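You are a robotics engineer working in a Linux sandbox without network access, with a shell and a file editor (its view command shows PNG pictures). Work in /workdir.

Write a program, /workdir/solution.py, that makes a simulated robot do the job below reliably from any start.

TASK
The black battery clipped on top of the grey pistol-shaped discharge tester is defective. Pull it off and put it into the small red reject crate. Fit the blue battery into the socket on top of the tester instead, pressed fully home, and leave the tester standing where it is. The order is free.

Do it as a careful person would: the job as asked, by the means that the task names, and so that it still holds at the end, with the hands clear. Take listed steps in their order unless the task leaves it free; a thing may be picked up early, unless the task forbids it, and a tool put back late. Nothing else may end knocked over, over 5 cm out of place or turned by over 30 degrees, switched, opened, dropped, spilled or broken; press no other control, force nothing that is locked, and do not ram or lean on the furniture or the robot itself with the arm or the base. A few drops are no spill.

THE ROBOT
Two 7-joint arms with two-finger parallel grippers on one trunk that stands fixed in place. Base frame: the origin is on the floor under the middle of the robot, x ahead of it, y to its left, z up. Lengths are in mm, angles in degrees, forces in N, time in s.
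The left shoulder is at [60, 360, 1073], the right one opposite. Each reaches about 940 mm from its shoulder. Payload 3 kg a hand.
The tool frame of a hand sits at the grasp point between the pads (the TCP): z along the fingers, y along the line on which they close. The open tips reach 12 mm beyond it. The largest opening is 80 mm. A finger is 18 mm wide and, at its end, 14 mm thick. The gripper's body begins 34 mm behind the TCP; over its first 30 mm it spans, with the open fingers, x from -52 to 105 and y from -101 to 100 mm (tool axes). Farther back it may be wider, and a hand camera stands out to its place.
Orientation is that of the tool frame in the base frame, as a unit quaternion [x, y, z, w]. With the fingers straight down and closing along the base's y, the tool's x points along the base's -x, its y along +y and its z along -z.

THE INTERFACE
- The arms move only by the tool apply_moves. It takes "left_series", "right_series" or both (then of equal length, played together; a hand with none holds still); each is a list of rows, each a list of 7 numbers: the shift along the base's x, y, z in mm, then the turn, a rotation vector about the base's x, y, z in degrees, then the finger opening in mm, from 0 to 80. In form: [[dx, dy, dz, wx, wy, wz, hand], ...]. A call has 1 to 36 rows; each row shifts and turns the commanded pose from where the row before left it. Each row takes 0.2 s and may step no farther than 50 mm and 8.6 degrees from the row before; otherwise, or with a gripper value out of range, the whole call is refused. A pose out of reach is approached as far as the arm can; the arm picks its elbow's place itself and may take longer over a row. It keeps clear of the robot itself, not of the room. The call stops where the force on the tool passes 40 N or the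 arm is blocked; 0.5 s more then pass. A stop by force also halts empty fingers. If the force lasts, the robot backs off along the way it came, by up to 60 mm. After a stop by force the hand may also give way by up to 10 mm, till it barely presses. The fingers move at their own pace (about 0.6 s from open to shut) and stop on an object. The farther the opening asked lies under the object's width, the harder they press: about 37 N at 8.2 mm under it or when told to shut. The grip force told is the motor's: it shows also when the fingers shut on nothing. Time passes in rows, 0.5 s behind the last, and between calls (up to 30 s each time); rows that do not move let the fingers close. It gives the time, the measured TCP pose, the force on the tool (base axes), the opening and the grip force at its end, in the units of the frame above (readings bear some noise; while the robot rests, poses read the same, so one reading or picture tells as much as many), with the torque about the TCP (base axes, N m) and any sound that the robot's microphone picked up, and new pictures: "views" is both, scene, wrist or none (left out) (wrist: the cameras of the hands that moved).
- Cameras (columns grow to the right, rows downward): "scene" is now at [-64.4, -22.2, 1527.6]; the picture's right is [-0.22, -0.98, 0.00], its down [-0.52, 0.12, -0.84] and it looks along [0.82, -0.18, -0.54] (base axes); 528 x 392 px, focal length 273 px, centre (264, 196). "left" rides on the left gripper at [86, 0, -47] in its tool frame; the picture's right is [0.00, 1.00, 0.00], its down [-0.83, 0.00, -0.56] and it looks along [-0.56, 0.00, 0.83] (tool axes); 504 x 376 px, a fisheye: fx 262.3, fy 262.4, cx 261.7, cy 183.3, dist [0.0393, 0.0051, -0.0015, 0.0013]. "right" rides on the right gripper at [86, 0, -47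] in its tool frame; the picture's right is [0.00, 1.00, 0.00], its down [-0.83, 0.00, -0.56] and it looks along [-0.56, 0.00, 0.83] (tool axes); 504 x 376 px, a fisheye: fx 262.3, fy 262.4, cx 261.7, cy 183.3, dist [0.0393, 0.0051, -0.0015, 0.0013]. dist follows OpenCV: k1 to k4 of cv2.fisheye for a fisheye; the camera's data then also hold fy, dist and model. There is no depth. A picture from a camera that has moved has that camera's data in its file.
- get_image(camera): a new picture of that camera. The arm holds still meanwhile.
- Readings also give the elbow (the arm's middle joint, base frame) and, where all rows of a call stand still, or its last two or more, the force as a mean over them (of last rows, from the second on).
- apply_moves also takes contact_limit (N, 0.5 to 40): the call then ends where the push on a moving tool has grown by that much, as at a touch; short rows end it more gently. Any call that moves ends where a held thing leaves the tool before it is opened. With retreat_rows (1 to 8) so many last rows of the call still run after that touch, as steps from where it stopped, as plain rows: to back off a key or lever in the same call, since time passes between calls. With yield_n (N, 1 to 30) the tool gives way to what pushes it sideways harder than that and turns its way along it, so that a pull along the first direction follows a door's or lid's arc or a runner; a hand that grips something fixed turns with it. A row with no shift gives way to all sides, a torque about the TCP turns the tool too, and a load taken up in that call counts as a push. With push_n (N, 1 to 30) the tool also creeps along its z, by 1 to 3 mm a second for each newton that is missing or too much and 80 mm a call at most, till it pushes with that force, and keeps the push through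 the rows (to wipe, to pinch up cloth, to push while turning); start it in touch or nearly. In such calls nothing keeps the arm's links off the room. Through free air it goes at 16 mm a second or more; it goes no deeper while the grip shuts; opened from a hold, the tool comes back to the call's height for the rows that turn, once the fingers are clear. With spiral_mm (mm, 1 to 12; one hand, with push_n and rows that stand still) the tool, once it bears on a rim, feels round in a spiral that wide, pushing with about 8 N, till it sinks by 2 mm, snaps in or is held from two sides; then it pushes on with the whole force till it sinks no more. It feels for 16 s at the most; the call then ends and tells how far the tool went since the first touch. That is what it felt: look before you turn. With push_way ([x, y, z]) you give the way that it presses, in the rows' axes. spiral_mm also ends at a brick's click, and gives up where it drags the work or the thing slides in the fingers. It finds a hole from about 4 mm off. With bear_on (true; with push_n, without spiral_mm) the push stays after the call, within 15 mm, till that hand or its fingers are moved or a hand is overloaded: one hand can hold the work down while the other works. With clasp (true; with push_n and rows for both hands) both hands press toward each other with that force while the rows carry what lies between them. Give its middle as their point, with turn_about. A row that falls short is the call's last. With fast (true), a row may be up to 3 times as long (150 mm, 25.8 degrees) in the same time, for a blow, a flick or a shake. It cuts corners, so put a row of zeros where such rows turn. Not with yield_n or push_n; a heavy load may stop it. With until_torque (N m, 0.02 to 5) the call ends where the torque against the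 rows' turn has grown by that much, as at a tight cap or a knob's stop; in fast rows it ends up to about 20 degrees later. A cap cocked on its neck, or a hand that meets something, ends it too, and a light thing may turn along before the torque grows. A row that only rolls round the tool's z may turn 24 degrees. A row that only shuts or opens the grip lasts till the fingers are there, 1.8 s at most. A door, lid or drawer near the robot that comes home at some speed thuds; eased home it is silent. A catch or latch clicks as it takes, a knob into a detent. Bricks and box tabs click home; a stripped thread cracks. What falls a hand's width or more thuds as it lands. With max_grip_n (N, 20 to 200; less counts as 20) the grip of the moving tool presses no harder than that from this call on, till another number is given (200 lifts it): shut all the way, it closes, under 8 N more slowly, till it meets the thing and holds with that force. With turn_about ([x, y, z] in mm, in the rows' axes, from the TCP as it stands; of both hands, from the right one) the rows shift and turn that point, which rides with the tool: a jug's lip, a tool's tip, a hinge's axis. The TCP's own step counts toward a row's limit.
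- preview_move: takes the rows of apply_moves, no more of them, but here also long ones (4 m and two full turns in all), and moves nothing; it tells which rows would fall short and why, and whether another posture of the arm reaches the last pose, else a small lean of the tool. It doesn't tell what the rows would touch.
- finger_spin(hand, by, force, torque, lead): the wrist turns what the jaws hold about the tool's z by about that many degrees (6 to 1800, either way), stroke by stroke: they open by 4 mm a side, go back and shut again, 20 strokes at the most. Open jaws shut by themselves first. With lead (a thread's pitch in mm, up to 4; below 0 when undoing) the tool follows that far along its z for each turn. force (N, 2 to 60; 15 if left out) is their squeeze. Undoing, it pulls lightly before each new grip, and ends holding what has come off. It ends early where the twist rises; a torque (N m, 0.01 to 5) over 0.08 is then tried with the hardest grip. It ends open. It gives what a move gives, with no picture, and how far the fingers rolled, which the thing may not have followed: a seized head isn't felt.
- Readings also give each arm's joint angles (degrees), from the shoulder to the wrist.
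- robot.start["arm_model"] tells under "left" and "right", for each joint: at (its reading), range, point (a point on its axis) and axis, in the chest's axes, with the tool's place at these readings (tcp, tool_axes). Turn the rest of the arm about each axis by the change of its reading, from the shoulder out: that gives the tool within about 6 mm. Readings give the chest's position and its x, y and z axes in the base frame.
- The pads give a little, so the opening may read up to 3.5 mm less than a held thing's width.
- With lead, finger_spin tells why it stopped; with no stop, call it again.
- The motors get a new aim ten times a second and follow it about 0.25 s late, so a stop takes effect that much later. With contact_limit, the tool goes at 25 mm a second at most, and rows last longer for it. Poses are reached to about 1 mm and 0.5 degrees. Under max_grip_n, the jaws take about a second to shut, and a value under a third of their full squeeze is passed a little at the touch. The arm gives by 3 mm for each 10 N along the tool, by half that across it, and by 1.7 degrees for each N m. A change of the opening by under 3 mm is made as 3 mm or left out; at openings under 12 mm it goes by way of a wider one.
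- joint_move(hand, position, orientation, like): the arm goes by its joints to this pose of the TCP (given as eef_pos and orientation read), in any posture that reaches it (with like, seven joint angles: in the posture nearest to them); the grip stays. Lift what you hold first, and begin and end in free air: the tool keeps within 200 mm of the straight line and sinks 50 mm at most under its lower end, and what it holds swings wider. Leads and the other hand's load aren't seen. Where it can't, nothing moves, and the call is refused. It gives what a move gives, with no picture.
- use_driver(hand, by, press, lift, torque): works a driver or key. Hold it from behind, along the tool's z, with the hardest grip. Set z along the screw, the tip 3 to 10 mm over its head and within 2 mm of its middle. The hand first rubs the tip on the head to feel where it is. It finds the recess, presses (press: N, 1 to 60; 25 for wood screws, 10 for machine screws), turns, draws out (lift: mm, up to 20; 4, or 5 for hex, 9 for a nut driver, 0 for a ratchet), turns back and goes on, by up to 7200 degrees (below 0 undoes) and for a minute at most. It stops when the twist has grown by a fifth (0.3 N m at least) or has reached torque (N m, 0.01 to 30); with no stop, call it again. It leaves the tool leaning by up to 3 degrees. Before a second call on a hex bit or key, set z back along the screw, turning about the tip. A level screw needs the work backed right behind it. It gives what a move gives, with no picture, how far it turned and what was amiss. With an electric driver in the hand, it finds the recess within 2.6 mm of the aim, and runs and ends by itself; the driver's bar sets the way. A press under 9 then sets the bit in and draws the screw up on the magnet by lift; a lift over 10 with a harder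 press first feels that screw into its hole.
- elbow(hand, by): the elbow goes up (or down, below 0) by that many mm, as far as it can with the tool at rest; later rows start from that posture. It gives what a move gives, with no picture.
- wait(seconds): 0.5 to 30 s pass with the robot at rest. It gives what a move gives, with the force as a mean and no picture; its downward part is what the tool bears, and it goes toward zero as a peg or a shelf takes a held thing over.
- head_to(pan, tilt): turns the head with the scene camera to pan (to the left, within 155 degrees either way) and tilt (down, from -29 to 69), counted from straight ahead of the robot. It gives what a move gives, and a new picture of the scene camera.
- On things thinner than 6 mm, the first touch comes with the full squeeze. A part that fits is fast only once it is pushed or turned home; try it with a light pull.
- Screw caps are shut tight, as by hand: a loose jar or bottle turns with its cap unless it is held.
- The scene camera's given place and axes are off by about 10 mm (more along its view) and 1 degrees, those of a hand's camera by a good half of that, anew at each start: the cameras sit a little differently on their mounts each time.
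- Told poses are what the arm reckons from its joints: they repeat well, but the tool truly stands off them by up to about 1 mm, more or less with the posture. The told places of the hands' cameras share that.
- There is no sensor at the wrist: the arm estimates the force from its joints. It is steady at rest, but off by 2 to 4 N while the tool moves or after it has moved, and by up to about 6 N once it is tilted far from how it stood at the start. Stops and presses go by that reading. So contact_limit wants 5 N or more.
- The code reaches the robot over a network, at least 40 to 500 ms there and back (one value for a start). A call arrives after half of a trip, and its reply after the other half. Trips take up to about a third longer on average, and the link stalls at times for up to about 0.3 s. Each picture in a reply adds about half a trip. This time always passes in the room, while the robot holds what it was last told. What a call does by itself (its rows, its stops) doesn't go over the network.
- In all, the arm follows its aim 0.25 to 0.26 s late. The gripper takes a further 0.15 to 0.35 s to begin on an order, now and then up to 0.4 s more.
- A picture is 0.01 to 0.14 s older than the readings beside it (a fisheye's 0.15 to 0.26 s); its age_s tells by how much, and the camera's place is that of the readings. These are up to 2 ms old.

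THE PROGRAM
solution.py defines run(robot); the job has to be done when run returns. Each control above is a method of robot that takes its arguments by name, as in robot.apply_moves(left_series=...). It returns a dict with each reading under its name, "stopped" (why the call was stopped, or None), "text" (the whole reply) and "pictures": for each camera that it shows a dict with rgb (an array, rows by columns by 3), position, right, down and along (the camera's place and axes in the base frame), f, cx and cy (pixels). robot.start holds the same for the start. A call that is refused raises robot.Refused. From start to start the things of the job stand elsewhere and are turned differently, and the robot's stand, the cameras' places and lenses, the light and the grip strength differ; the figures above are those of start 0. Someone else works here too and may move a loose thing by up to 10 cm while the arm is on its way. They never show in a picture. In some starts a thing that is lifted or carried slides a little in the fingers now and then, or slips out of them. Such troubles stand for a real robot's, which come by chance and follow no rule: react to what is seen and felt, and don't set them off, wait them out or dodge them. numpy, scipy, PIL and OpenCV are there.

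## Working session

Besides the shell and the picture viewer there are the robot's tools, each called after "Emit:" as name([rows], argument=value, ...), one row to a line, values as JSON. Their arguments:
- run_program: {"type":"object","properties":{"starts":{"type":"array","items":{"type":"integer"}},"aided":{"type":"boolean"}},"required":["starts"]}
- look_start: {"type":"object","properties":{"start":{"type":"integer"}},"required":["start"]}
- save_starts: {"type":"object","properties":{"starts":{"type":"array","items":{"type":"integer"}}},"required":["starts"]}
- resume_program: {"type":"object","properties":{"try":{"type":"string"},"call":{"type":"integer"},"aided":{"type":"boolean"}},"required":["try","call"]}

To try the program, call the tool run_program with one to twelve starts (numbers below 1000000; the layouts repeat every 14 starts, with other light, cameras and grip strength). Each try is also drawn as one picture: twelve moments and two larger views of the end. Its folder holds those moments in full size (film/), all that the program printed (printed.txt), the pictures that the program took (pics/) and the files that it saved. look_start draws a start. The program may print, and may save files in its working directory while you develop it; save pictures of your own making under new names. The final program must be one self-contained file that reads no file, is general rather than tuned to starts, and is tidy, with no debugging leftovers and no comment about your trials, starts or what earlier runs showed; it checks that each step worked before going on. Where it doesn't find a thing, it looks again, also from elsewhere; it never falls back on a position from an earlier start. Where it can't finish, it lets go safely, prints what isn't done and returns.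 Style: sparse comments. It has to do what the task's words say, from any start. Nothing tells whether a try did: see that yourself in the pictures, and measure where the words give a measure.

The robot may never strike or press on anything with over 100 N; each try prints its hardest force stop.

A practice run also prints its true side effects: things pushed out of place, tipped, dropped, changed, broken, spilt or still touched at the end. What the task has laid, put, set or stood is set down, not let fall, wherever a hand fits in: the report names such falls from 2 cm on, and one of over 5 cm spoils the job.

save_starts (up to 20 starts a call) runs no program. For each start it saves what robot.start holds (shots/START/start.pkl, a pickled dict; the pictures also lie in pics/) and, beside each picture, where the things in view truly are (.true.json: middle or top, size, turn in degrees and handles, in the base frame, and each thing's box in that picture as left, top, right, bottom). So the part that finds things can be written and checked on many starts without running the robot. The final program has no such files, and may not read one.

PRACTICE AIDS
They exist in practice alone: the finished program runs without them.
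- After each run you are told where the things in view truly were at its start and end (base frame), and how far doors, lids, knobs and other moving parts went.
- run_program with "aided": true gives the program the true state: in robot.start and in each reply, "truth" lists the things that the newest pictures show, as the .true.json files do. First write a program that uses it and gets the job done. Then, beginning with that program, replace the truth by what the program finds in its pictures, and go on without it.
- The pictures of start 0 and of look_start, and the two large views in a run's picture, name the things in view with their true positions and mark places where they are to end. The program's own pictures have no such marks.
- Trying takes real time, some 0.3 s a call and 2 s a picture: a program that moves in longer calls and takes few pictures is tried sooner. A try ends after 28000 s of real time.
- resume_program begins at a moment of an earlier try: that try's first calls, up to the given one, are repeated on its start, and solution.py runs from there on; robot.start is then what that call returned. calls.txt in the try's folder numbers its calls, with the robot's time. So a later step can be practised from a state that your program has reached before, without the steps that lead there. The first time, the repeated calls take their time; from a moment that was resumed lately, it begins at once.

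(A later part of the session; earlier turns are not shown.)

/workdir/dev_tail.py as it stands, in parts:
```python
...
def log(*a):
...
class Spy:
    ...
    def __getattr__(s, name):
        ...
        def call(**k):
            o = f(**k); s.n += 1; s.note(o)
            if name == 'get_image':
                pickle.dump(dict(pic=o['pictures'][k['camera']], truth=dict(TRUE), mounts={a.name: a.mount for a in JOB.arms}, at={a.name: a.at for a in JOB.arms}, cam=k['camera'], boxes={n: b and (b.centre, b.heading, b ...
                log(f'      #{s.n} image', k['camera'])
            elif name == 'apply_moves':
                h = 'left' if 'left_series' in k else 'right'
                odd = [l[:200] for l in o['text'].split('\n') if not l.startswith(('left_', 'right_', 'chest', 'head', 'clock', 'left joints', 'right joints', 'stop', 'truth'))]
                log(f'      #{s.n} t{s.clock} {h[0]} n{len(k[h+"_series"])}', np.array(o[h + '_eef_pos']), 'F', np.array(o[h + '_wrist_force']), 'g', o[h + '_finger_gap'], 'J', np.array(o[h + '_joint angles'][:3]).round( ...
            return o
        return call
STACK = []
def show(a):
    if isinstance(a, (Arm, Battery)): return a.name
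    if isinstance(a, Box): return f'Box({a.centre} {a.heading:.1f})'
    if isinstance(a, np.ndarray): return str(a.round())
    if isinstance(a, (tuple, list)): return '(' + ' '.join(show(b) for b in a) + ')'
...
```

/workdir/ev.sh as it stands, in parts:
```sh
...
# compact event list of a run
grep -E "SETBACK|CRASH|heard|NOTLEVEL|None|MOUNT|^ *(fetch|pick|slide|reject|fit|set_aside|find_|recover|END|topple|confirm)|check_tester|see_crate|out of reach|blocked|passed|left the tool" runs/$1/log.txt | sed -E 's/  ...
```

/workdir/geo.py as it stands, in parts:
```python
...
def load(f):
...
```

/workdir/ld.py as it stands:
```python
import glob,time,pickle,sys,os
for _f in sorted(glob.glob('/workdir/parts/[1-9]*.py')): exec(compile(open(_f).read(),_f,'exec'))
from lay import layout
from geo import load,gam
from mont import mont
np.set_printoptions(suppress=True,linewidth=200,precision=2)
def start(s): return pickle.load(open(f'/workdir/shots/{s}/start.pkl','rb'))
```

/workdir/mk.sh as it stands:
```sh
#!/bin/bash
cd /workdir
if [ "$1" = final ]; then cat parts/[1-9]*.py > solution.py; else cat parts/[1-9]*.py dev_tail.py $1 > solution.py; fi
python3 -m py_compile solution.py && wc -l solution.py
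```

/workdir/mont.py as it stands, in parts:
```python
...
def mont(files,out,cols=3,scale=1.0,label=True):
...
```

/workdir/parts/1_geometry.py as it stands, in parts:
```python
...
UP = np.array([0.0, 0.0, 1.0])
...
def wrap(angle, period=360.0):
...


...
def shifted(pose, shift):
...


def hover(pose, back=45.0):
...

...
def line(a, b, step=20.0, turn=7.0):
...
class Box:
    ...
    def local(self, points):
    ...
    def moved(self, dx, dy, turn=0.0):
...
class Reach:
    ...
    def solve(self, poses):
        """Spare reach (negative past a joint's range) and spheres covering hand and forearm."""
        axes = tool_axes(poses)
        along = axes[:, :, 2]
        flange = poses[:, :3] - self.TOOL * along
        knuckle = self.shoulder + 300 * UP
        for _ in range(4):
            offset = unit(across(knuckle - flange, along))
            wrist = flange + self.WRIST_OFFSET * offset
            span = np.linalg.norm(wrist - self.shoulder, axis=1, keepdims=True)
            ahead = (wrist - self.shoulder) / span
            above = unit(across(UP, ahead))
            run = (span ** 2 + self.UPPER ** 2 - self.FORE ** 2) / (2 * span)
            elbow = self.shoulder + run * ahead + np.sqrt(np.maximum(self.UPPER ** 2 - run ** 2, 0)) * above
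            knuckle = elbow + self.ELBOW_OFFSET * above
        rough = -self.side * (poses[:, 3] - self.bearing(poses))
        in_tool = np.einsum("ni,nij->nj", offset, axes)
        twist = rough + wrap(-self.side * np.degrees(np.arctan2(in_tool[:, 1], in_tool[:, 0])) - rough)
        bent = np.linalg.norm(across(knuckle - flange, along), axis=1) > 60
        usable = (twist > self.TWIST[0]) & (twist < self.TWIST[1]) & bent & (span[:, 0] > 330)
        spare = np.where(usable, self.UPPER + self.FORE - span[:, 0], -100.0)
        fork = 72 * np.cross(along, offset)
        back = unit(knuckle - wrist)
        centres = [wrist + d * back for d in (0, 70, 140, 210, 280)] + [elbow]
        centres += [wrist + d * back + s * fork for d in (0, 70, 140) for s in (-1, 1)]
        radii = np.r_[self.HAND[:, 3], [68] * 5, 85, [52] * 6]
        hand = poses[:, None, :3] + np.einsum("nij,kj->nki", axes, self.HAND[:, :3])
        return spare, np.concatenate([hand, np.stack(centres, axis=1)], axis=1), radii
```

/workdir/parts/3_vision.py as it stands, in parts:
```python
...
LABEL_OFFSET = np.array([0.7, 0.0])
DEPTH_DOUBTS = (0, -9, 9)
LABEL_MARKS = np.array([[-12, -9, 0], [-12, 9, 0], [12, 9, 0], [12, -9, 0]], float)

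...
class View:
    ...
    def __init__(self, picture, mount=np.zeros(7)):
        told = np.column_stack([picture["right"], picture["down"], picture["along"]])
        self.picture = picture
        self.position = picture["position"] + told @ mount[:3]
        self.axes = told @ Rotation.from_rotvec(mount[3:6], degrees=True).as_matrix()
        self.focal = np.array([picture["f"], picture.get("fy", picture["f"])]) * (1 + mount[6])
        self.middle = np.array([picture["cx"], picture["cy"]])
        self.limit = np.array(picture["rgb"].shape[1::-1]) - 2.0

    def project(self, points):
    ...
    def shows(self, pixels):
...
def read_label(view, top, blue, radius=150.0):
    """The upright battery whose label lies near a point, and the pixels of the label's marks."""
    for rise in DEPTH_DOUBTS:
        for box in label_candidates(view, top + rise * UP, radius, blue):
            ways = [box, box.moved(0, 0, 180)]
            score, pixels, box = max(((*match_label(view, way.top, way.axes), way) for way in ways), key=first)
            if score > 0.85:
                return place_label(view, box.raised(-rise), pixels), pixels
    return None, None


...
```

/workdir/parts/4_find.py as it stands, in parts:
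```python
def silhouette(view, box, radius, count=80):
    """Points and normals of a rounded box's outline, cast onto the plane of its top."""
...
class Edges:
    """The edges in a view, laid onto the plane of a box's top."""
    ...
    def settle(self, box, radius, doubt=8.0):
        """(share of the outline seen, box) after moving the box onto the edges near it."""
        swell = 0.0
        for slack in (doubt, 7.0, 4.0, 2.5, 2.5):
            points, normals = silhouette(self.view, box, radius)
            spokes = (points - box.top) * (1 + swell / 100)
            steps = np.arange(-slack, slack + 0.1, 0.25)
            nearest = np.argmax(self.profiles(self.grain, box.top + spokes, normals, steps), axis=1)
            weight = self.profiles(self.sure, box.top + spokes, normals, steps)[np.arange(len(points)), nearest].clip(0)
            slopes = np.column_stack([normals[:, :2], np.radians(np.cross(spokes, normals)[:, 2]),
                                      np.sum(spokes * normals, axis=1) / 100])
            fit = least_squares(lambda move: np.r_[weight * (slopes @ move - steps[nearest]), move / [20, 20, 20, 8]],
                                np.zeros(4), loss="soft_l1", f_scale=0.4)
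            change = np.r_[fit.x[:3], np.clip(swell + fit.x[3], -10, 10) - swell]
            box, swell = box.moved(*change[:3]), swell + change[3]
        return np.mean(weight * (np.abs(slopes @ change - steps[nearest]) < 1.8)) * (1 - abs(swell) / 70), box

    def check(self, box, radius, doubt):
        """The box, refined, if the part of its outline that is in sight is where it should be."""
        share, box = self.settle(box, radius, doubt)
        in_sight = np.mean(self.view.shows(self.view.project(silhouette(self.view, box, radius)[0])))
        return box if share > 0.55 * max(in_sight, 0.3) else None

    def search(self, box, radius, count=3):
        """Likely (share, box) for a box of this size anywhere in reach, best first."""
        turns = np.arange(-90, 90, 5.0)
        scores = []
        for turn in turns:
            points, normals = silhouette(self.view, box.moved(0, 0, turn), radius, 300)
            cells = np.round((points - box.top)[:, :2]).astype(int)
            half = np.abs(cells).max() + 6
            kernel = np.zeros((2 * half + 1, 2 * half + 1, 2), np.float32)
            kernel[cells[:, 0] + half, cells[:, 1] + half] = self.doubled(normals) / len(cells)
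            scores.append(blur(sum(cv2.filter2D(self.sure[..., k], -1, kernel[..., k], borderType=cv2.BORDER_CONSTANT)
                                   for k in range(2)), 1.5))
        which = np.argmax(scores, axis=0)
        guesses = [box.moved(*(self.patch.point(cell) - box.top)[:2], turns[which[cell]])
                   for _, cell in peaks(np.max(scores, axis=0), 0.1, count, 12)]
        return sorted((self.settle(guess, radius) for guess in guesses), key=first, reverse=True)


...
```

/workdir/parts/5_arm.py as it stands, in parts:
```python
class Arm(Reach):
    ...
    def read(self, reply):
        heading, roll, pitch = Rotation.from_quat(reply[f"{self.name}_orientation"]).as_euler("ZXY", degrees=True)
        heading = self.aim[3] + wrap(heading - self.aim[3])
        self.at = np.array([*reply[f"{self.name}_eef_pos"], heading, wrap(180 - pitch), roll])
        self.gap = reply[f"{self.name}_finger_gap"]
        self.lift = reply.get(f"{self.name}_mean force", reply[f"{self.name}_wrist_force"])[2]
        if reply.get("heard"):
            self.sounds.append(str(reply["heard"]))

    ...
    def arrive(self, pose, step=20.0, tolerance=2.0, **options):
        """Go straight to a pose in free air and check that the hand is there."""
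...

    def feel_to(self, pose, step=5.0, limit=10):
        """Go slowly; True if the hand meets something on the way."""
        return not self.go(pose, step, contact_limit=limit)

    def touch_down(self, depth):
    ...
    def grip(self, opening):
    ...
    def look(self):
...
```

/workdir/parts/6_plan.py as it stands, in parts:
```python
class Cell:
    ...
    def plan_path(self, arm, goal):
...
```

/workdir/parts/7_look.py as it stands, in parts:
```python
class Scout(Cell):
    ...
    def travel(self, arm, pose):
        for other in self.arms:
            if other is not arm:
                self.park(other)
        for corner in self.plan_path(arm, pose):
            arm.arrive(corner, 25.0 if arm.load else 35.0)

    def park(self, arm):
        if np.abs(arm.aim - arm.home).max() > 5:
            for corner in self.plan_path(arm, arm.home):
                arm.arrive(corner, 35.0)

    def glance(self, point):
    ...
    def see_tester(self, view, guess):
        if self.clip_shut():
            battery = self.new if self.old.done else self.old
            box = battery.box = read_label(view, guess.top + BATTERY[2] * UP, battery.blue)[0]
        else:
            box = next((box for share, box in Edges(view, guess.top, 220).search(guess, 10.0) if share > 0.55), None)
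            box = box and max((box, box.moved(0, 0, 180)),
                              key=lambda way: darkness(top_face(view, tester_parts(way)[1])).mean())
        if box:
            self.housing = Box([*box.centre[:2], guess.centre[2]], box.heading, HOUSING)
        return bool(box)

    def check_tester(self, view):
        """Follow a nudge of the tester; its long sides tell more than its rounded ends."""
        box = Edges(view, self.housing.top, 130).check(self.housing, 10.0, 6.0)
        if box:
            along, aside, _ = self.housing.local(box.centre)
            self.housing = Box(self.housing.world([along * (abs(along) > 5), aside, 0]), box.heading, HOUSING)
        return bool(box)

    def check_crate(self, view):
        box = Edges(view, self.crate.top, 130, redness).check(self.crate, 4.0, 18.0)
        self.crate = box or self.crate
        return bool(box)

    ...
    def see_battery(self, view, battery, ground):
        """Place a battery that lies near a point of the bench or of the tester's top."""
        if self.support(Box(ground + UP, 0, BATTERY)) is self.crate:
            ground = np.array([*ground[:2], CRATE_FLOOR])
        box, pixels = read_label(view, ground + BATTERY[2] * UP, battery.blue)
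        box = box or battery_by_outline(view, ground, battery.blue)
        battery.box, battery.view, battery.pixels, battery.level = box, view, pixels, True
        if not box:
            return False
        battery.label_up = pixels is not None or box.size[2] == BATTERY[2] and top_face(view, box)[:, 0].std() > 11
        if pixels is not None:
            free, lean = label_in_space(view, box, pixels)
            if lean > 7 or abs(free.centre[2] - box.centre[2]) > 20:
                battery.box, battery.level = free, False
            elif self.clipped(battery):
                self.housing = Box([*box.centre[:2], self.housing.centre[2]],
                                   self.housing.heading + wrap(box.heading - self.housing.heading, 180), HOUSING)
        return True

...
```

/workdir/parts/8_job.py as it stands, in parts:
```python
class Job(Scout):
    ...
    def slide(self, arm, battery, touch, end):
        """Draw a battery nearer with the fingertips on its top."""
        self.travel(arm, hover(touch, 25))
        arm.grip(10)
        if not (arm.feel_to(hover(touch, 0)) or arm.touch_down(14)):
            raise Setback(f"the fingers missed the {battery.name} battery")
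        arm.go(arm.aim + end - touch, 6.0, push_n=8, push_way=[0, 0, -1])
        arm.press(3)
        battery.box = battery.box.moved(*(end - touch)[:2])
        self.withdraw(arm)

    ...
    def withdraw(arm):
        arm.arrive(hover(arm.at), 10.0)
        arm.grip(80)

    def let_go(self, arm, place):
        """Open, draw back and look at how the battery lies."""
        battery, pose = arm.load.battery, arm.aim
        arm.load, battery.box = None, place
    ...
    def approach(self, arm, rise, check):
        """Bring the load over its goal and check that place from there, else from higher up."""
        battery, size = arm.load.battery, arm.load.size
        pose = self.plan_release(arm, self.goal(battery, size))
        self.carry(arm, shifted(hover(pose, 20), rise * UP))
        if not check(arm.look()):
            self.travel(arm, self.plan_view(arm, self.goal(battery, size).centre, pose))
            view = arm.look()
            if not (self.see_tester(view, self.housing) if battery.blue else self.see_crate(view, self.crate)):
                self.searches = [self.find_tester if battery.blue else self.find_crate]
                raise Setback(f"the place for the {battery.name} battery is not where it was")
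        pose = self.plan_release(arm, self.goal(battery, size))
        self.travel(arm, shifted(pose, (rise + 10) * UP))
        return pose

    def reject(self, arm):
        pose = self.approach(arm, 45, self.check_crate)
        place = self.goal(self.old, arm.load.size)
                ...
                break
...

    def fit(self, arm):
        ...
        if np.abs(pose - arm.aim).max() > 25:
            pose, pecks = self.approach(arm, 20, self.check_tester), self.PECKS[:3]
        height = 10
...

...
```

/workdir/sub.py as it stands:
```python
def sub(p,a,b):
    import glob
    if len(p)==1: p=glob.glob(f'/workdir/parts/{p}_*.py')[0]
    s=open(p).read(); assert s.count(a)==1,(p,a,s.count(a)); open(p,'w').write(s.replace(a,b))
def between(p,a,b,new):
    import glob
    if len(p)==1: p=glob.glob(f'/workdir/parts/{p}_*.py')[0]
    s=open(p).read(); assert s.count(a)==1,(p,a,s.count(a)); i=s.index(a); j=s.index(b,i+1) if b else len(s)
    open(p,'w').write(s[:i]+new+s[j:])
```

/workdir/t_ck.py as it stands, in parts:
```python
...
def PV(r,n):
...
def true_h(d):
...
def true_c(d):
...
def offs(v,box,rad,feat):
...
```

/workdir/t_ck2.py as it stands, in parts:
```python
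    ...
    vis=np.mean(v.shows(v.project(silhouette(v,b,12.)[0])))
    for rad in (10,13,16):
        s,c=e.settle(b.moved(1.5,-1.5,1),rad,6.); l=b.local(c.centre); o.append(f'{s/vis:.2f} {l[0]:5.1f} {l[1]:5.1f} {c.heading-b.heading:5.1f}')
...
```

```bash
cd /workdir && cat > e1.py <<'E'
from sub import *
sub('3','''        self.limit = ''','''        self.depth_doubt = 3.0 if mount.any() else 25.0
        self.limit = ''')
sub('3','DEPTH_DOUBTS = (0, -9, 9)\n','')
sub('3','for rise in DEPTH_DOUBTS:','for rise in (0, -14, 14, 28):')
sub('4','''        swell = 0.0
''','''        swell, most = 0.0, 100 * self.view.depth_doubt / np.linalg.norm(box.top - self.view.position)
''')
sub('4','''            fit = least_squares(lambda move: np.r_[weight * (slopes @ move - steps[nearest]), move / [20, 20, 20, 8]],
                                np.zeros(4), loss="soft_l1", f_scale=0.4)
            change = np.r_[fit.x[:3], np.clip(swell + fit.x[3], -10, 10) - swell]
            box, swell = box.moved(*change[:3]), swell + change[3]
        return np.mean(weight * (np.abs(slopes @ change - steps[nearest]) < 1.8)) * (1 - abs(swell) / 70), box
''','''            limits = np.outer((-1, 1), (30, 30, 30, most)) - [0, 0, 0, swell]
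            change = least_squares(lambda move: np.r_[weight * (slopes @ move - steps[nearest]), move / 20],
                                   limits.mean(axis=0), bounds=limits, loss="soft_l1", f_scale=0.4).x
            box, swell = box.moved(*change[:3]), swell + change[3]
        return np.mean(weight * (np.abs(slopes @ change - steps[nearest]) < 1.8)) - abs(swell) / 100, box
''')
sub('7','abs(free.centre[2] - box.centre[2]) > 20:','abs(free.centre[2] - box.centre[2]) > 8 + view.depth_doubt:')
sub('7','search(guess, 10.0)','search(guess, 14.0)')
sub('7','check(self.housing, 10.0, 6.0)','check(self.housing, 14.0, 6.0)')
E
python3 e1.py; sed -i 's/(10,13,16)/(12,14,16)/' t_ck2.py; python3 t_ck2.py | tail -14; python3 - <<'E'
import sys; sys.path.insert(0,'/workdir')
from t_ck import *
v,d=PV('019_start100',225); b=true_h(d); print(offs(v,b,14.,None))
E
```

```text
016_start9    88 vis 1.00 tilt   14 z 1237 0.74   3.0  -0.6  -0.2 | 0.76   4.3  -0.7  -0.4 | 0.71   5.3  -0.6  -0.5
017_start0    154 vis 0.95 tilt   20 z 1232 0.85   3.1   2.1  -0.1 | 0.72   5.7   2.1  -0.1 | 0.71   6.8   2.2  -0.2
017_start13   170 vis 1.00 tilt   -0 z 1241 0.86   0.5   1.2  -1.1 | 0.87   0.9   1.2  -1.0 | 0.85   1.6   1.3  -1.0
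019_start100  99 vis 0.56 tilt   30 z 1121 0.74  -0.3   0.7   0.4 | 0.76  -4.0   0.3   0.2 | 0.79  -2.1   0.2   0.1
019_start100  105 vis 0.55 tilt   30 z 1121 0.80  -0.2   0.3   0.1 | 0.82  -3.5   0.3   0.1 | 0.84  -1.9   0.2   0.1
019_start100  225 vis 0.36 tilt  -30 z 1119 0.77   1.2   0.5   0.7 | 0.72   1.7   0.5   1.4 | 0.64   2.2   1.5   0.9
019_start104  117 vis 0.39 tilt  -20 z 1121 0.96  -1.0  -0.2   0.4 | 0.96   0.2  -0.2   0.4 | 0.93   1.0   0.0   0.8
019_start109  80 vis 0.89 tilt   30 z 1119 0.85  -0.4  -0.3   0.6 | 0.85   0.5  -0.1   0.6 | 0.82   1.1   0.0   0.5
019_start99   133 vis 0.39 tilt  -20 z 1121 0.96   0.7   1.2  -0.8 | 0.92  -0.3   1.1  -0.7 | 0.92  -0.5   0.7  -0.1
019_start100  102 vis 0.85 tilt   30 z 1232 0.79  -0.7  -0.7   0.0 | 0.80   0.8  -0.7   0.2 | 0.81   1.9  -0.8   0.3
019_start100  186 vis 0.80 tilt  -18 z 1165 0.81  -1.5   0.7   0.6 | 0.79  -1.1   0.6   0.7 | 0.80  -0.8   0.6   0.6
019_start108 10 0.8373707512369519 [-3.28  5.54  0.  ] -0.6020648853956914
019_start111 8 0.8599846663840024 [0.99 3.75 0.  ] -0.22914009082978737
019_start100 47 0.41484673418800416 [32.34 -0.41  0.  ] -0.4051598574243087
(67,31)0.2/1.0 (58,34)0.8/1.0 (48,34)1.0/1.0 (38,34)0.8/1.0 (35,-35)-8.0/0.4 (45,-35)-7.0/0.7 (54,-35)-7.2/0.6 (64,-34)-1.0/0.7 (71,-27)-0.5/0.9 (72,-17)0.5/0.9 (72,-7)0.2/1.0 (72,3)0.2/1.0 (72,13)0.5/1.0 (72,23)0.2/1.0
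```

```bash
cd /workdir && sed -i 's/search(guess, 14.0)/search(guess, 12.0)/; s/check(self.housing, 14.0, 6.0)/check(self.housing, 12.0, 6.0)/' parts/7_look.py; cat > t_ck3.py <<'E'
from t_ck import *
items=[]
for f in sorted(glob.glob(sys.argv[1]+'/log.txt')):
    L=open(f).read().split('\n'); r=f.split('/')[1]
    for i,l in enumerate(L):
        if 'check_crate' in l and 'image' in L[i-1]: items.append((r,int(L[i-1].split('#')[1].split()[0])))
rng=np.random.default_rng(0)
for r,n in items:
    v,d=PV(r,n); b=true_c(d); o=[]; far=[]
    for k in range(12):
        g=b.moved(*rng.normal(size=2)*7,rng.normal()); c=Edges(v,g.top,130,redness).check(g,4.,18.)
        o.append('None' if c is None else '%.0f,%.1f'%tuple(b.local(c.centre)[:2]))
    for k in range(40):
        a=rng.uniform(0,6.3); g=b.moved(*(rng.uniform(25,100)*np.array([np.cos(a),np.sin(a)])),rng.normal()*3); c=Edges(v,g.top,130,redness).check(g,4.,18.)
        if c: far.append('%.0f,%.1f'%tuple(b.local(c.centre)[:2]))
    print(r,n,'tilt',d['at'][d['cam']][4].round(),*o,'| far:',*far)
E
python3 t_ck3.py 'runs/019_*'
```

```text
019_start100 47 tilt 25.0 -12,-0.1 -12,-0.1 -13,-0.2 -12,-0.1 -2,-0.2 -12,-0.1 -12,-0.0 -12,-0.1 -12,-0.1 -12,-0.1 -12,-0.1 -12,-0.1 | far: -13,-0.1 32,-0.4 36,-0.4 -12,-0.0 -13,-0.0 -12,-0.2 -13,-0.0
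019_start104 84 tilt 10.0 -3,0.1 -3,0.2 -3,-0.0 -3,0.1 -3,0.2 -3,-0.0 -3,0.0 -3,0.1 -3,0.1 -3,0.0 -3,0.2 -3,0.1 | far: -38,0.3 3,0.1 -3,0.0 8,-0.1 3,0.3 -50,0.5 8,-0.1 -3,-0.0
019_start109 45 tilt 29.0 1,0.2 1,0.2 0,0.2 0,0.1 0,0.1 1,0.2 0,0.2 0,0.2 0,0.2 0,0.2 0,0.2 0,0.2 | far: 59,-0.1 15,0.1 -27,0.2 -27,0.2 -27,0.2 59,-0.1 -27,0.2 0,0.1
019_start99 46 tilt 0.0 3,0.2 3,0.1 3,0.0 3,0.2 3,0.1 4,0.2 3,0.1 3,0.2 3,-0.1 3,0.3 3,0.2 3,0.1 | far: 3,0.0
```

```bash
cd /workdir && cat > e1.py <<'E'
from sub import *
sub('4','def check(self, box, radius, doubt):','def check(self, box, radius, doubt, least):')
sub('4','share > 0.55 * max(in_sight, 0.3)','share > least * max(in_sight, 0.3)')
sub('7','check(self.housing, 12.0, 6.0)','check(self.housing, 12.0, 6.0, 0.55)')
sub('7','check(self.crate, 4.0, 18.0)','check(self.crate, 4.0, 18.0, 0.8)')
sub('8','shifted(hover(pose, 20), rise * UP)','shifted(hover(pose), rise * UP)')
sub('8','shifted(pose, (rise + 10) * UP)','shifted(pose, (rise + 30) * UP)')
sub('8','self.approach(arm, 45,','self.approach(arm, 22,')
sub('8','self.approach(arm, 20,','self.approach(arm, 0,')
E
python3 e1.py; sed -i 's/4.,18.)/4.,18.,0.8)/g' t_ck3.py; python3 t_ck3.py 'runs/019_*'; grep -n "park left" -A3 runs/019_start111/log.txt | grep " l n" | cut -c1-80; grep -B14 "missed the blue" runs/019_start99/log.txt | cut -c1-200; cat > x3.py <<'E'

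def run(robot):
    s = robot.start
    def show(o): print(o['left_joint angles'], o['left_elbow'], o['left_eef_pos'], [l[:80] for l in o['text'].split('\n') if not l.startswith(('left_','right_','chest','head','clock','left joints'))])
    show(s)
    for by in (60, 60):
        show(robot.elbow(hand='left', by=by))
    o = robot.joint_move(hand='left', position=s['left_eef_pos'], orientation=s['left_orientation'], like=[10,-39,0,120,0,99,0]); show(o); print(o['clock'], s['clock'])
E
./mk.sh x3.py
```

```text
019_start100 47 tilt 25.0 None None None None -2,-0.2 None None None None None None None | far: 32,-0.4 36,-0.4
019_start104 84 tilt 10.0 None None None None None None None None None None None None | far: 3,0.1 3,0.3
019_start109 45 tilt 29.0 None None None None None None None None None None None None | far:
019_start99 46 tilt 0.0 3,0.2 3,0.1 3,0.0 3,0.2 3,0.1 4,0.2 3,0.1 3,0.2 3,-0.1 3,0.3 3,0.2 3,0.1 | far: 3,0.0
5-      #1 t2.6 l n8 [ 379.4  419.4 1303.6] F [ 0.6 -0.1  1.1] g 80.0 
42-      #21 t33.1 l n7 [ 380.3  419.5 1302.9] F [ 0.9 -0.3  0.8] g 80.0 
64-      #33 t54.8 l n11 [ 379.2  418.2 1304.7] F [ 0.2 -0.1  1.1] g 80.0 
65-      #34 t55.8 l n1 [ 379.8  420.  1302.9] F [-1.   0.1  2.1] g 80.0 
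87-      #46 t78.5 l n7 [ 378.5  420.5 1303.5] F [1.  0.  1.2] g 80.0 
125-      #67 t110.9 l n7 [ 380.2  419.1 1303. ] F [ 0.7 -1.2  1.4] g 80.0 
147-      #79 t134.3 l n11 [ 378.9  418.4 1304. ] F [ 0.5 -0.2  1.4] g 80.0 
148-      #80 t135.4 l n1 [ 380.6  420.2 1303.3] F [-0.3  0.4  2.4] g 80.0 
171-      #93 t159.1 l n7 [ 379.7  418.5 1302.9] F [0.9 0.9 1.3] g 80.0 
209-      #114 t188.8 l n7 [ 380.4  420.4 1302.7] F [ 0.3 -1.1  0.9] g 80.0 
232-      #127 t214.4 l n11 [ 380.   418.7 1303.4] F [-0.1  0.8  1.3] g 80.0 
357-      #153 t266.7 l n24 [ 424.1  338.1 1276.7] F [ 0.8 -0.9 -0.1] g 80.0 
358-      #154 t268.6 l n5 [ 378.4  421.  1302.8] F [ 0.6 -0.6 -0.6] g 80.0 
      free [  3.9  -3.1 -13.6] 1.0
      free [  3.9  -3.1 -13.6] 1.0
  see_battery blue Box([ 821.4 -119.5  813. ] 52.2) ERR [-6.5 10.9  0. ] 0.2 tilt 0 0.3s
   MOUNT [-4.55, -6.92, -11.35, 0.48, 0.04, -0.04, -0.18]
      free [ 0.1 -0.1 -0.3] 0.6
  see_battery blue Box([ 832.5 -121.8  813. ] 52.2) ERR [-1.6  0.7  0. ] 0.2 tilt 0 0.3s
 slide left blue [ 820. -114.  841. -212.  -46.    0.] [ 709.  -45.  841. -212.  -30.    0.]
  park right
  plan_path ([ 805. -104.  866. -212.  -46.    0.]) 0.0s
      #74 t123.6 l n2 [ 804.  -106.1  865.2] F [ 0.2 -0.4  0.9] g 79.9 
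      #75 t124.4 l n1 [ 805.2 -104.2  867.5] F [ 1.4 -1.  -0.4] g 79.9 
      #76 t125.8 l n1 [ 805.1 -104.1  866.6] F [ 1.1 -1.  -0.2] g 9.4 
      #77 t127.4 l n5 [ 820.9 -113.1  849.5] F [ 0.7 -0.2  1.4] g 9.4 contact_limit=10 
      #78 t130.4 l n12 [ 821.5 -114.1  840.9] F [ 1.3 -2.3  6.6] g 9.4 contact_limit=7 
SETBACK the fingers missed the blue battery ['fetch', 'slide']
1527 solution.py
```

```bash
cd /workdir && cat > t_ck4.py <<'E'
from t_ck import *
ims=[]
for r,n in (('019_start100',47),('019_start104',84),('019_start109',45),('019_start99',46)):
    v,d=PV(r,n); b=true_c(d); e=Edges(v,b.top,130,redness); s,c=e.settle(b,4.,4.)
    p=silhouette(v,b,4.)[0]; px=v.project(p); print(r,s,v.shows(px).mean(),b.local(c.centre))
    im=cv2.resize(v.picture['rgb'][:230,:,::-1].copy(),None,fx=1.5,fy=1.5)
    for q in px: cv2.circle(im,(int(q[0]*1.5),int(q[1]*1.5)),2,(0,255,0),-1)
    cv2.line(im,(0,int(v.limit[1]*1.5)),(800,int(v.limit[1]*1.5)),(255,255,0),1); ims.append(im)
mont(ims,'tmp/m.png',2)
E
python3 t_ck4.py
```

```text
019_start100 0.4677717108409031 0.475 [-1.83 -0.19  0.  ]
019_start104 0.3768759021121313 0.5 [-3.19  0.02  0.  ]
019_start109 0.7252790104270721 1.0 [0.35 0.17 0.  ]
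019_start99 0.4071270482165112 0.45 [3.33 0.23 0.  ]
```

View /workdir/tmp/m.png

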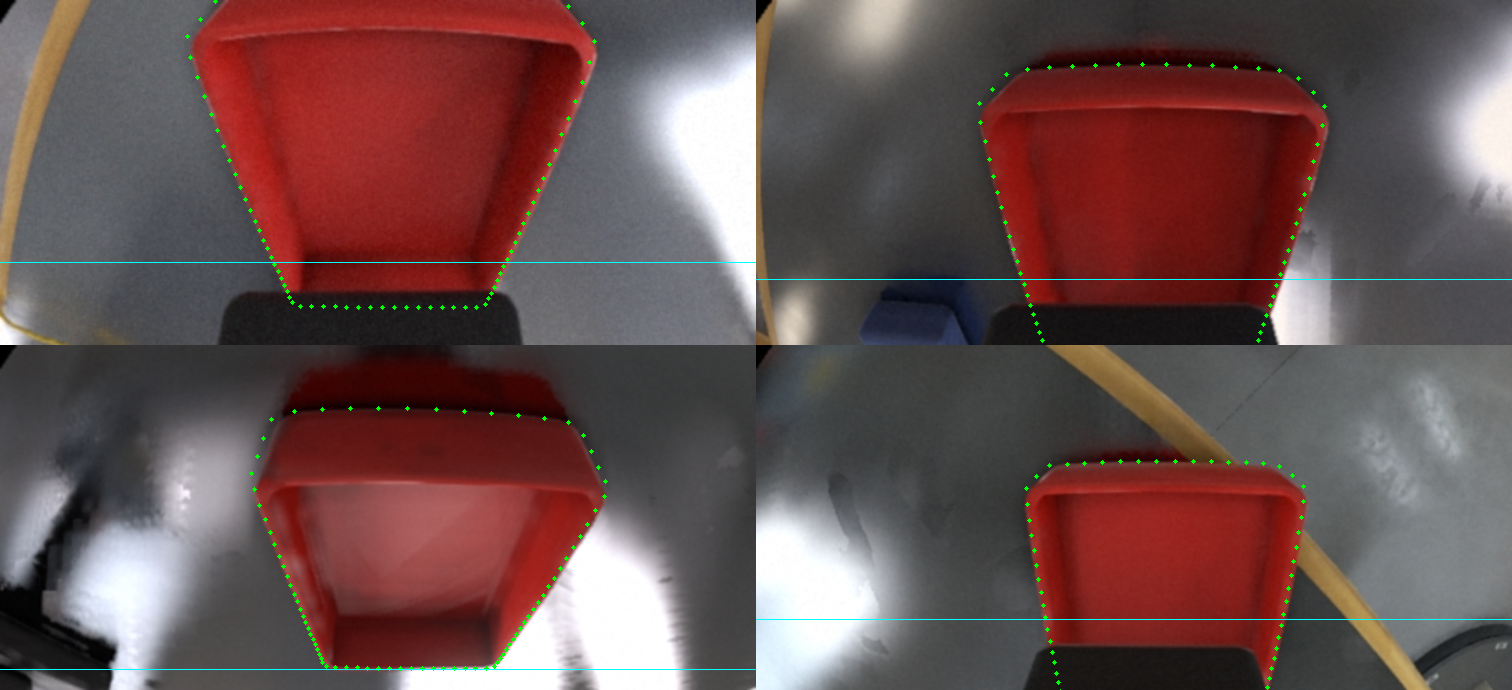

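Emit:
resume_program(try="019_start111", call=80)

```text
start 111: the program ran to its end; ended at 141 s after 3 calls; force stops 0; side effects: none; picture: runs/021_start111/film.png
truly, at the start (base frame, mm): contact discharge gun middle [662.0, -111.0, 925.0], turned -141.0 degrees; battery pack middle [691.0, -147.0, 1063.0], turned -141.0 degrees; reject dish middle [677.0, 443.0, 815.0], turned 108.0 degrees; battery pack middle [506.0, 222.0, 813.0], turned -59.0 degrees
truly, at the end (base frame, mm): contact discharge gun middle [662.0, -111.0, 925.0], turned -141.0 degrees; battery pack middle [691.0, -147.0, 1063.0], turned -141.0 degrees; reject dish middle [677.0, 443.0, 815.0], turned 108.0 degrees; battery pack middle [506.0, 222.0, 813.0], turned -59.0 degrees
[90.6, -74.9, -34.0, 113.3, -44.0, 129.1, 49.2] [108.9, 647.1, 1222.2] [380.5, 420.2, 1303.2] []
[71.5, -62.8, -35.8, 115.7, -35.5, 116.8, 35.4] [25.9, 613.0, 1277.2] [380.3, 420.3, 1303.3] []
[44.1, -48.5, -29.6, 118.1, -22.3, 105.2, 17.3] [-48.0, 521.1, 1336.1] [380.4, 420.3, 1303.2] []
[4.1, -38.8, -9.0, 119.7, -5.5, 98.5, -4.0] [-72.9, 381.9, 1370.1] [381.1, 419.8, 1302.9] []
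141.0 135.4
```

```bash
cd /workdir && cat > e1.py <<'E'
from sub import *
sub('7','check(self.housing, 12.0, 6.0, 0.55)','check(self.housing, 12.0, 6.0)')
sub('7','check(self.crate, 4.0, 18.0, 0.8)','check(self.crate, 4.0, 15.0)')
between('4','    def check(self','    def search(','''    def check(self, box, radius, doubt):
        """The box, refined, if the part of its outline that is in sight is where it should be."""
        share, found = self.settle(box, radius, doubt)
        in_sight = np.mean(self.view.shows(self.view.project(silhouette(self.view, found, radius)[0])))
        near = np.linalg.norm(found.centre - box.centre) < 1.5 * doubt
        return found if near and share > 0.57 * max(in_sight, 0.3) else None

''')
sub('8','        if not check(arm.look()):','        if arm.load.setbacks or not check(arm.look()):')
sub('8','arm.touch_down(14)','arm.touch_down(22)')
sub('1','''        return spare, np.concatenate([hand, np.stack(centres, axis=1)], axis=1), radii''','''        return spare, np.concatenate([hand, np.stack(centres + [elbow], axis=1)], axis=1), radii''')
sub('1',''' for d in (0, 70, 140, 210, 280)] + [elbow]''',''' for d in (0, 70, 140, 210, 280)]''')
sub('1','[68] * 5, 85, [52] * 6]','[68] * 5, [52] * 6, 85]')
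sub('1','and spheres covering hand and forearm."""','and spheres that cover hand, forearm and elbow."""')
sub('5','''        self.gap = reply[f"{self.name}_finger_gap"]
''','''        self.gap, self.elbow = reply[f"{self.name}_finger_gap"], reply[f"{self.name}_elbow"]
''')
sub('5','''    def feel_to(self''','''    def go_by(self, corners):
        """Follow a planned way, with the elbow kept up as the plan expects."""
        for corner in corners:
            self.arrive(corner, 25.0 if self.load else 35.0)
            stray = self.solve(corner[None])[1][0, -1] - self.elbow
            if np.linalg.norm(stray) > 90 and stray[2] > 10:
                self.read(self.robot.elbow(hand=self.name, by=float(stray[2])))

    def feel_to(self''')
sub('7','''        for corner in self.plan_path(arm, pose):
            arm.arrive(corner, 25.0 if arm.load else 35.0)
''','''        arm.go_by(self.plan_path(arm, pose))
''')
sub('7','''            for corner in self.plan_path(arm, arm.home):
                arm.arrive(corner, 35.0)
''','''            arm.go_by(self.plan_path(arm, arm.home))
''')
sub('8','''                arm.grip(80)

    def put_down''','''                arm.grip(80)
            if self.repeats and not arm.load:
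                self.park(arm)

    def put_down''')
sub('dev_tail.py',"""'J', np.array(o[h + '_joint angles'][:3]).round().astype(int),""","""'J', np.array(o[h + '_joint angles'][:3]).round().astype(int), 'E', stray(h, o),""")
sub('dev_tail.py',"""            elif name == 'apply_moves':""","""            elif name == 'elbow':
                log(f'      #{s.n} ELBOW', k, np.array(o[k['hand'] + '_joint angles'][:3]), 'E', stray(k['hand'], o), o[k['hand'] + '_eef_pos'], o['stopped'])
            elif name == 'apply_moves':""")
sub('dev_tail.py',"""STACK = []
""","""STACK = []
def stray(h, o):
    a = JOB.arms[h == 'right']; hd, roll, pitch = Rotation.from_quat(o[h + '_orientation']).as_euler('ZXY', degrees=True)
    return (a.solve(np.array([[*o[h + '_eef_pos'], hd, wrap(180 - pitch), roll]]))[1][0, -1] - o[h + '_elbow']).round().astype(int)
""")
E
python3 e1.py; ./mk.sh; sed -i 's/|see_crate|/|see_crate|check_crate|ELBOW|/; s#s/F \\\[\[^\]\]\*\\\]//#s/F \\[[^]]*\\]//; s/J \\[[^]]*\\] E \\[[^]]*\\]//#' ev.sh; cat ev.sh
```

```text
1533 solution.py
#!/bin/bash
# compact event list of a run
grep -E "SETBACK|CRASH|heard|NOTLEVEL|None|MOUNT|^ *(fetch|pick|slide|reject|fit|set_aside|find_|recover|END|topple|confirm)|check_tester|see_crate|check_crate|ELBOW|out of reach|blocked|passed|left the tool" runs/$1/log.txt | sed -E 's/ +/ /g; s/F \[[^]]*\]//; s/J \[[^]]*\] E \[[^]]*\]//' | cut -c1-${2:-130}
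```

Emit:
run_program(starts=[108,111,112,113,114,116], aided=true)

```text
start 108: the program ran to its end; ended at 221 s after 121 calls; force stops 0; side effects: none; picture: runs/022_start108/film.png
truly, at the start (base frame, mm): contact discharge gun middle [868.0, -101.0, 925.0], turned 37.0 degrees; battery pack middle [840.0, -64.0, 1063.0], turned 37.0 degrees; reject dish middle [601.0, 385.0, 815.0], turned 135.0 degrees; battery pack middle [694.0, 185.0, 813.0], turned 160.0 degrees
truly, at the end (base frame, mm): contact discharge gun middle [869.0, -100.0, 925.0], turned 38.0 degrees; battery pack middle [601.0, 385.0, 817.0], turned 45.0 degrees; reject dish middle [601.0, 385.0, 815.0], turned 135.0 degrees; battery pack middle [840.0, -63.0, 1063.0], turned -144.0 degrees
truly, parts that move: discharge gun power switch turns from 0 (shut) to 48 (open) degrees: -0 at the start, -0 to -0 on the way, -0 at the end; discharge gun voltage dial turns from 0 (shut) to 180 (open) degrees: 0 at the start, 0 to 0 on the way, 0 at the end
END True True

start 111: the program ran to its end; ended at 199 s after 108 calls; force stops 0; side effects: none; picture: runs/022_start111/film.png
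truly, at the start (base frame, mm): contact discharge gun middle [662.0, -111.0, 925.0], turned -141.0 degrees; battery pack middle [691.0, -147.0, 1063.0], turned -141.0 degrees; reject dish middle [677.0, 443.0, 815.0], turned 108.0 degrees; battery pack middle [506.0, 222.0, 813.0], turned -59.0 degrees
truly, at the end (base frame, mm): contact discharge gun middle [662.0, -110.0, 925.0], turned -141.0 degrees; battery pack middle [674.0, 452.0, 817.0], turned -163.0 degrees; reject dish middle [676.0, 444.0, 815.0], turned 108.0 degrees; battery pack middle [691.0, -147.0, 1063.0], turned -142.0 degrees
truly, parts that move: contact discharge gun trigger slides from 0 (shut) to 6 (open) mm: -0 at the start, -0 to -0 on the way, -0 at the end; discharge gun voltage dial turns from 0 (shut) to 180 (open) degrees: 0 at the start, 0 to 0 on the way, 0 at the end; discharge gun power switch turns from 0 (shut) to 48 (open) degrees: -0 at the start, -0 to -0 on the way, -0 at the end
END True True

start 112: the program ran to its end; ended at 199 s after 116 calls; force stops 0; side effects: none; picture: runs/022_start112/film.png
truly, at the start (base frame, mm): contact discharge gun middle [686.0, -192.0, 925.0], turned 85.0 degrees; battery pack middle [640.0, -188.0, 1063.0], turned 85.0 degrees; reject dish middle [856.0, 258.0, 815.0], turned 11.0 degrees; battery pack middle [867.0, 66.0, 813.0], turned 26.0 degrees; discharge gun power switch middle [550.0, -202.0, 981.0], turned to -0.0 degrees (shut 0.0, open 48.0); discharge gun voltage dial middle [555.0, -167.0, 986.0], turned to 0.0 degrees (shut 0.0, open 180.0)
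truly, at the end (base frame, mm): contact discharge gun middle [687.0, -189.0, 925.0], turned 85.0 degrees; battery pack middle [860.0, 259.0, 817.0], turned 101.0 degrees; reject dish middle [855.0, 258.0, 815.0], turned 11.0 degrees; battery pack middle [641.0, -185.0, 1063.0], turned 86.0 degrees; discharge gun power switch middle [551.0, -198.0, 981.0], turned to -0.0 degrees (shut 0.0, open 48.0); discharge gun voltage dial middle [556.0, -163.0, 986.0], turned to 0.0 degrees (shut 0.0, open 180.0)
truly, parts that move: discharge gun power switch turns from 0 (shut) to 48 (open) degrees: -0 at the start, -0 to -0 on the way, -0 at the end; discharge gun voltage dial turns from 0 (shut) to 180 (open) degrees: 0 at the start, 0 to 0 on the way, 0 at the end; contact discharge gun trigger slides from 0 (shut) to 6 (open) mm: -0 at the start, -0 to -0 on the way, -0 at the end
END True True

start 113: the program ran to its end; ended at 189 s after 120 calls; force stops 0; side effects: none; picture: runs/022_start113/film.png
truly, at the start (base frame, mm): contact discharge gun middle [634.0, -212.0, 925.0], turned -104.0 degrees; battery pack middle [679.0, -223.0, 1063.0], turned -104.0 degrees; reject dish middle [587.0, 162.0, 815.0], turned 41.0 degrees; battery pack middle [834.0, -121.0, 813.0], turned 142.0 degrees
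truly, at the end (base frame, mm): contact discharge gun middle [635.0, -212.0, 925.0], turned -104.0 degrees; battery pack middle [586.0, 163.0, 817.0], turned -48.0 degrees; reject dish middle [587.0, 163.0, 815.0], turned 42.0 degrees; battery pack middle [680.0, -223.0, 1063.0], turned -105.0 degrees
truly, parts that move: contact discharge gun trigger slides from 0 (shut) to 6 (open) mm: -0 at the start, -0 to -0 on the way, -0 at the end; discharge gun voltage dial turns from 0 (shut) to 180 (open) degrees: 0 at the start, 0 to 0 on the way, 0 at the end; discharge gun power switch turns from 0 (shut) to 48 (open) degrees: -0 at the start, -0 to -0 on the way, -0 at the end
END True True

start 114: the program ran to its end; ended at 295 s after 179 calls; force stops 0; side effects: none; picture: runs/022_start114/film.png
truly, at the start (base frame, mm): contact discharge gun middle [938.0, -263.0, 925.0], turned 64.0 degrees; battery pack middle [896.0, -243.0, 1063.0], turned 64.0 degrees; reject dish middle [591.0, 234.0, 815.0], turned 142.0 degrees; battery pack middle [827.0, -85.0, 813.0], turned 46.0 degrees; discharge gun power switch middle [807.0, -223.0, 981.0], turned to -0.0 degrees (shut 0.0, open 48.0)
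truly, at the end (base frame, mm): contact discharge gun middle [937.0, -264.0, 925.0], turned 64.0 degrees; battery pack middle [591.0, 233.0, 817.0], turned 51.0 degrees; reject dish middle [590.0, 233.0, 815.0], turned 142.0 degrees; battery pack middle [896.0, -244.0, 1063.0], turned 64.0 degrees
truly, parts that move: discharge gun power switch turns from 0 (shut) to 48 (open) degrees: -0 at the start, -0 to -0 on the way, -0 at the end; discharge gun voltage dial turns from 0 (shut) to 180 (open) degrees: 0 at the start, 0 to 0 on the way, 0 at the end; contact discharge gun trigger slides from 0 (shut) to 6 (open) mm: -0 at the start, -0 to -0 on the way, -0 at the end
Setback: the black battery slipped out of the fingers.
Setback: the black battery slipped out of the fingers.
END True True

start 116: the program ran to its end; ended at 201 s after 130 calls; force stops 0; side effects: none; picture: runs/022_start116/film.png
truly, at the start (base frame, mm): contact discharge gun middle [676.0, -307.0, 925.0], turned 50.0 degrees; battery pack middle [640.0, -277.0, 1063.0], turned 50.0 degrees; reject dish middle [630.0, 255.0, 815.0], turned 124.0 degrees; battery pack middle [684.0, -17.0, 813.0], turned -115.0 degrees; discharge gun power switch middle [558.0, -236.0, 981.0], turned to -0.0 degrees (shut 0.0, open 48.0); discharge gun voltage dial middle [582.0, -211.0, 986.0], turned to 0.0 degrees (shut 0.0, open 180.0)
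truly, at the end (base frame, mm): contact discharge gun middle [674.0, -306.0, 925.0], turned 50.0 degrees; battery pack middle [624.0, 264.0, 817.0], turned 34.0 degrees; reject dish middle [630.0, 254.0, 815.0], turned 124.0 degrees; battery pack middle [639.0, -276.0, 1063.0], turned -131.0 degrees; discharge gun power switch middle [558.0, -235.0, 981.0], turned to -0.0 degrees (shut 0.0, open 48.0); discharge gun voltage dial middle [582.0, -209.0, 986.0], turned to 0.0 degrees (shut 0.0, open 180.0)
truly, parts that move: discharge gun power switch turns from 0 (shut) to 48 (open) degrees: -0 at the start, -0 to -0 on the way, -0 at the end; discharge gun voltage dial turns from 0 (shut) to 180 (open) degrees: 0 at the start, 0 to 0 on the way, 0 at the end; contact discharge gun trigger slides from 0 (shut) to 6 (open) mm: -0 at the start, -0 to -0 on the way, -0 at the end
Setback: the black battery slipped out of the fingers.
END True True
```

```bash
cd /workdir && cat > sm.py <<'E'
import sys,glob,re,numpy as np
for f in sorted(glob.glob(f'runs/{sys.argv[1]}*/log.txt')):
    L=open(f).read().split('\n'); print('==',f.split('/')[1])
    E=[(np.linalg.norm([float(x) for x in m.group(1).split()]),l) for l in L if (m:=re.search(r' E \[([^\]]*)\]',l))]
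    print('  stray median %.0f max %.0f'%(np.median([e for e,_ in E]),max(E)[0]), 'elbow calls',sum('ELBOW' in l for l in L),'presses',sum('push_n=30' in l for l in L), 'after confirm:', [l.strip() for l in L[[i for i,l in enumerate(L) if l.startswith('confirm') or l.startswith('END')][0]:] if l.startswith('find')])
    for l in L:
        if re.search('check_|SETBACK|left the tool|passed its|out of reach|CRASH|NOTLEVEL'+('|ELBOW' if len(sys.argv)>2 else ''),l): print('  ',re.sub(r' +',' ',re.sub(r'Box\([^)]*\)|[FJ] \[[^\]]*\]','',l) if 'NOTLEVEL' not in l else l)[:120])
E
python3 sm.py 022 e; for d in runs/022_* runs/019_*; do awk '/^reject/{f=1} f&&/let_go/{f=0} f' $d/log.txt | awk '/contact_limit=7/{g=1;next} g' | sed -E 's/.*\] F \[ *[^ ]+ +[^ ]+ +([^ ]+) *\] g ([0-9.]+).*/\1 \2/' | tr '\n' '|'; echo; done
```

```text
== 022_start108
  stray median 16 max 134 elbow calls 3 presses 3 after confirm: []
    #17 ELBOW {'hand': 'left', 'by': 33.711441013555714} [ 6.7 31.2 28.7] E [-23 -39 6] [767.7, -24.1, 1171.0] None
    #49 ELBOW {'hand': 'left', 'by': 27.217872230831517} [-55.5 12.2 49.2] E [ 6 -47 4] [574.9, 405.6, 899.4] None
    check_crate True ERR [0. 0.3 0. ] -0.7 0.0s
    #71 ELBOW {'hand': 'left', 'by': 33.3156473340855} [-13.6 39.8 23. ] E [ -4 -54 6] [708.6, 221.5, 880.8] None
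    check_tester False ERR [ 1. -1.6 0. ] 0.0 0.0s
== 022_start111
  stray median 21 max 142 elbow calls 1 presses 1 after confirm: []
    check_crate True ERR [-9.6 -0. 0. ] -0.4 0.0s
    check_tester True ERR [-1. 0.1 0. ] -0.2 0.0s
    #103 ELBOW {'hand': 'right', 'by': 20.257795798556344} [ 9.3 -39.3 -12. ] E [ 6 63 4] [379.9, -420.1, 1302.4] None
== 022_start112
  stray median 35 max 197 elbow calls 1 presses 2 after confirm: []
    check_crate False ERR [-7.1 4.9 0. ] 0.2 0.0s
    check_tester False ERR [-1.1 -3.4 0. ] 0.6 0.0s
    #111 ELBOW {'hand': 'left', 'by': 39.45779579855616} [ 8.4 -39. -11.4] E [ 6 -59 3] [380.2, 420.3, 1302.5] None
== 022_start113
  stray median 34 max 148 elbow calls 1 presses 1 after confirm: []
    check_crate True ERR [1.4 0.3 0. ] 0.9 0.0s
    check_tester True ERR [-1.1 -0. 0. ] -0.6 0.0s
    #115 ELBOW {'hand': 'left', 'by': 22.757795798556344} [ 11.6 -39.6 -13.3] E [ 5 -71 5] [380.9, 420.0, 1302.9] None
== 022_start114
  stray median 7 max 179 elbow calls 1 presses 1 after confirm: []
    #45 t84.9 r n5 [ 881.2 -236.2 1106.6] g 0.0 E [ 0 0 -1] stopped in row 1 (right hand): the held thing left the tool; th
   SETBACK the black battery slipped out of the fingers ['set_aside']
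    check_tester True ERR [ 0.1 -0.3 0. ] 0.3 0.0s
    #97 t164.4 l n10 [593.7 15.5 858.1] g 17.1 E [37 56 9] stopped in row 1 (left hand): the held thing left the tool; the 
   SETBACK the black battery slipped out of the fingers ['reject']
    #102 ELBOW {'hand': 'left', 'by': 32.45779579855616} [ 11.3 -39.8 -13.3] E [ 6 -71 5] [379.2, 421.0, 1303.7] None
    check_crate True ERR [-1.2 -0.9 0. ] -0.9 0.0s
    check_tester True ERR [ 0.1 -0.1 0. ] 0.1 0.0s
== 022_start116
  stray median 29 max 109 elbow calls 1 presses 1 after confirm: []
    #41 t68.5 l n4 [ 632.6 -269.9 1107.8] g 39.9 E [-23 -19 5] stopped in row 4 (left hand): the held thing left the tool; 
   SETBACK the black battery slipped out of the fingers ['reject']
    check_tester True ERR [-0.8 0.6 0. ] -0.2 0.0s
    #65 ELBOW {'hand': 'left', 'by': 18.22336630471841} [-26.2 17.1 34.1] E [ -5 -49 4] [621.1, 273.1, 899.5] None
    check_crate True ERR [-12.2 -0.6 0. ] 0.2 0.0s
    check_tester True ERR [-0.7 -0.1 0. ] -1.2 0.0s
-1.9 50.0|0.2 52.8|0.7 53.0|0.9 65.9|
-1. 49.9|3.6 52.5|-1.9 52.8|-1.8 65.8|
-1.1 50.1|2.8 52.8|0.3 53.1|0.1 66.0|
-1.4 50.1|0.4 53.1|1.1 53.1|1.1 66.1|
-0.7 49.8|0.4 50.0|0.6 53.0|0.2 53.0|0.2 66.0|
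-3.2 49.8|-1.7 52.8|0.1 52.8|0.7 65.7|
-1.8 49.9|0.1 52.7|-2.2 53.0|-2.1 66.0|
0.1 49.6|1.8 51.4|0.3 51.4|-0.1 66.2|

0.3 50.8|0.9 53.2|-1.4 53.1|-1.4 56.9|7.6 57.2|6. 49.8|-1.1 49.7|1.8 51.1|1. 52.7|1.1 65.7|

-2.6 50.0|-1.1 50.1|-1.2 53.1|-3.4 53.1|-3.4 66.1|
```

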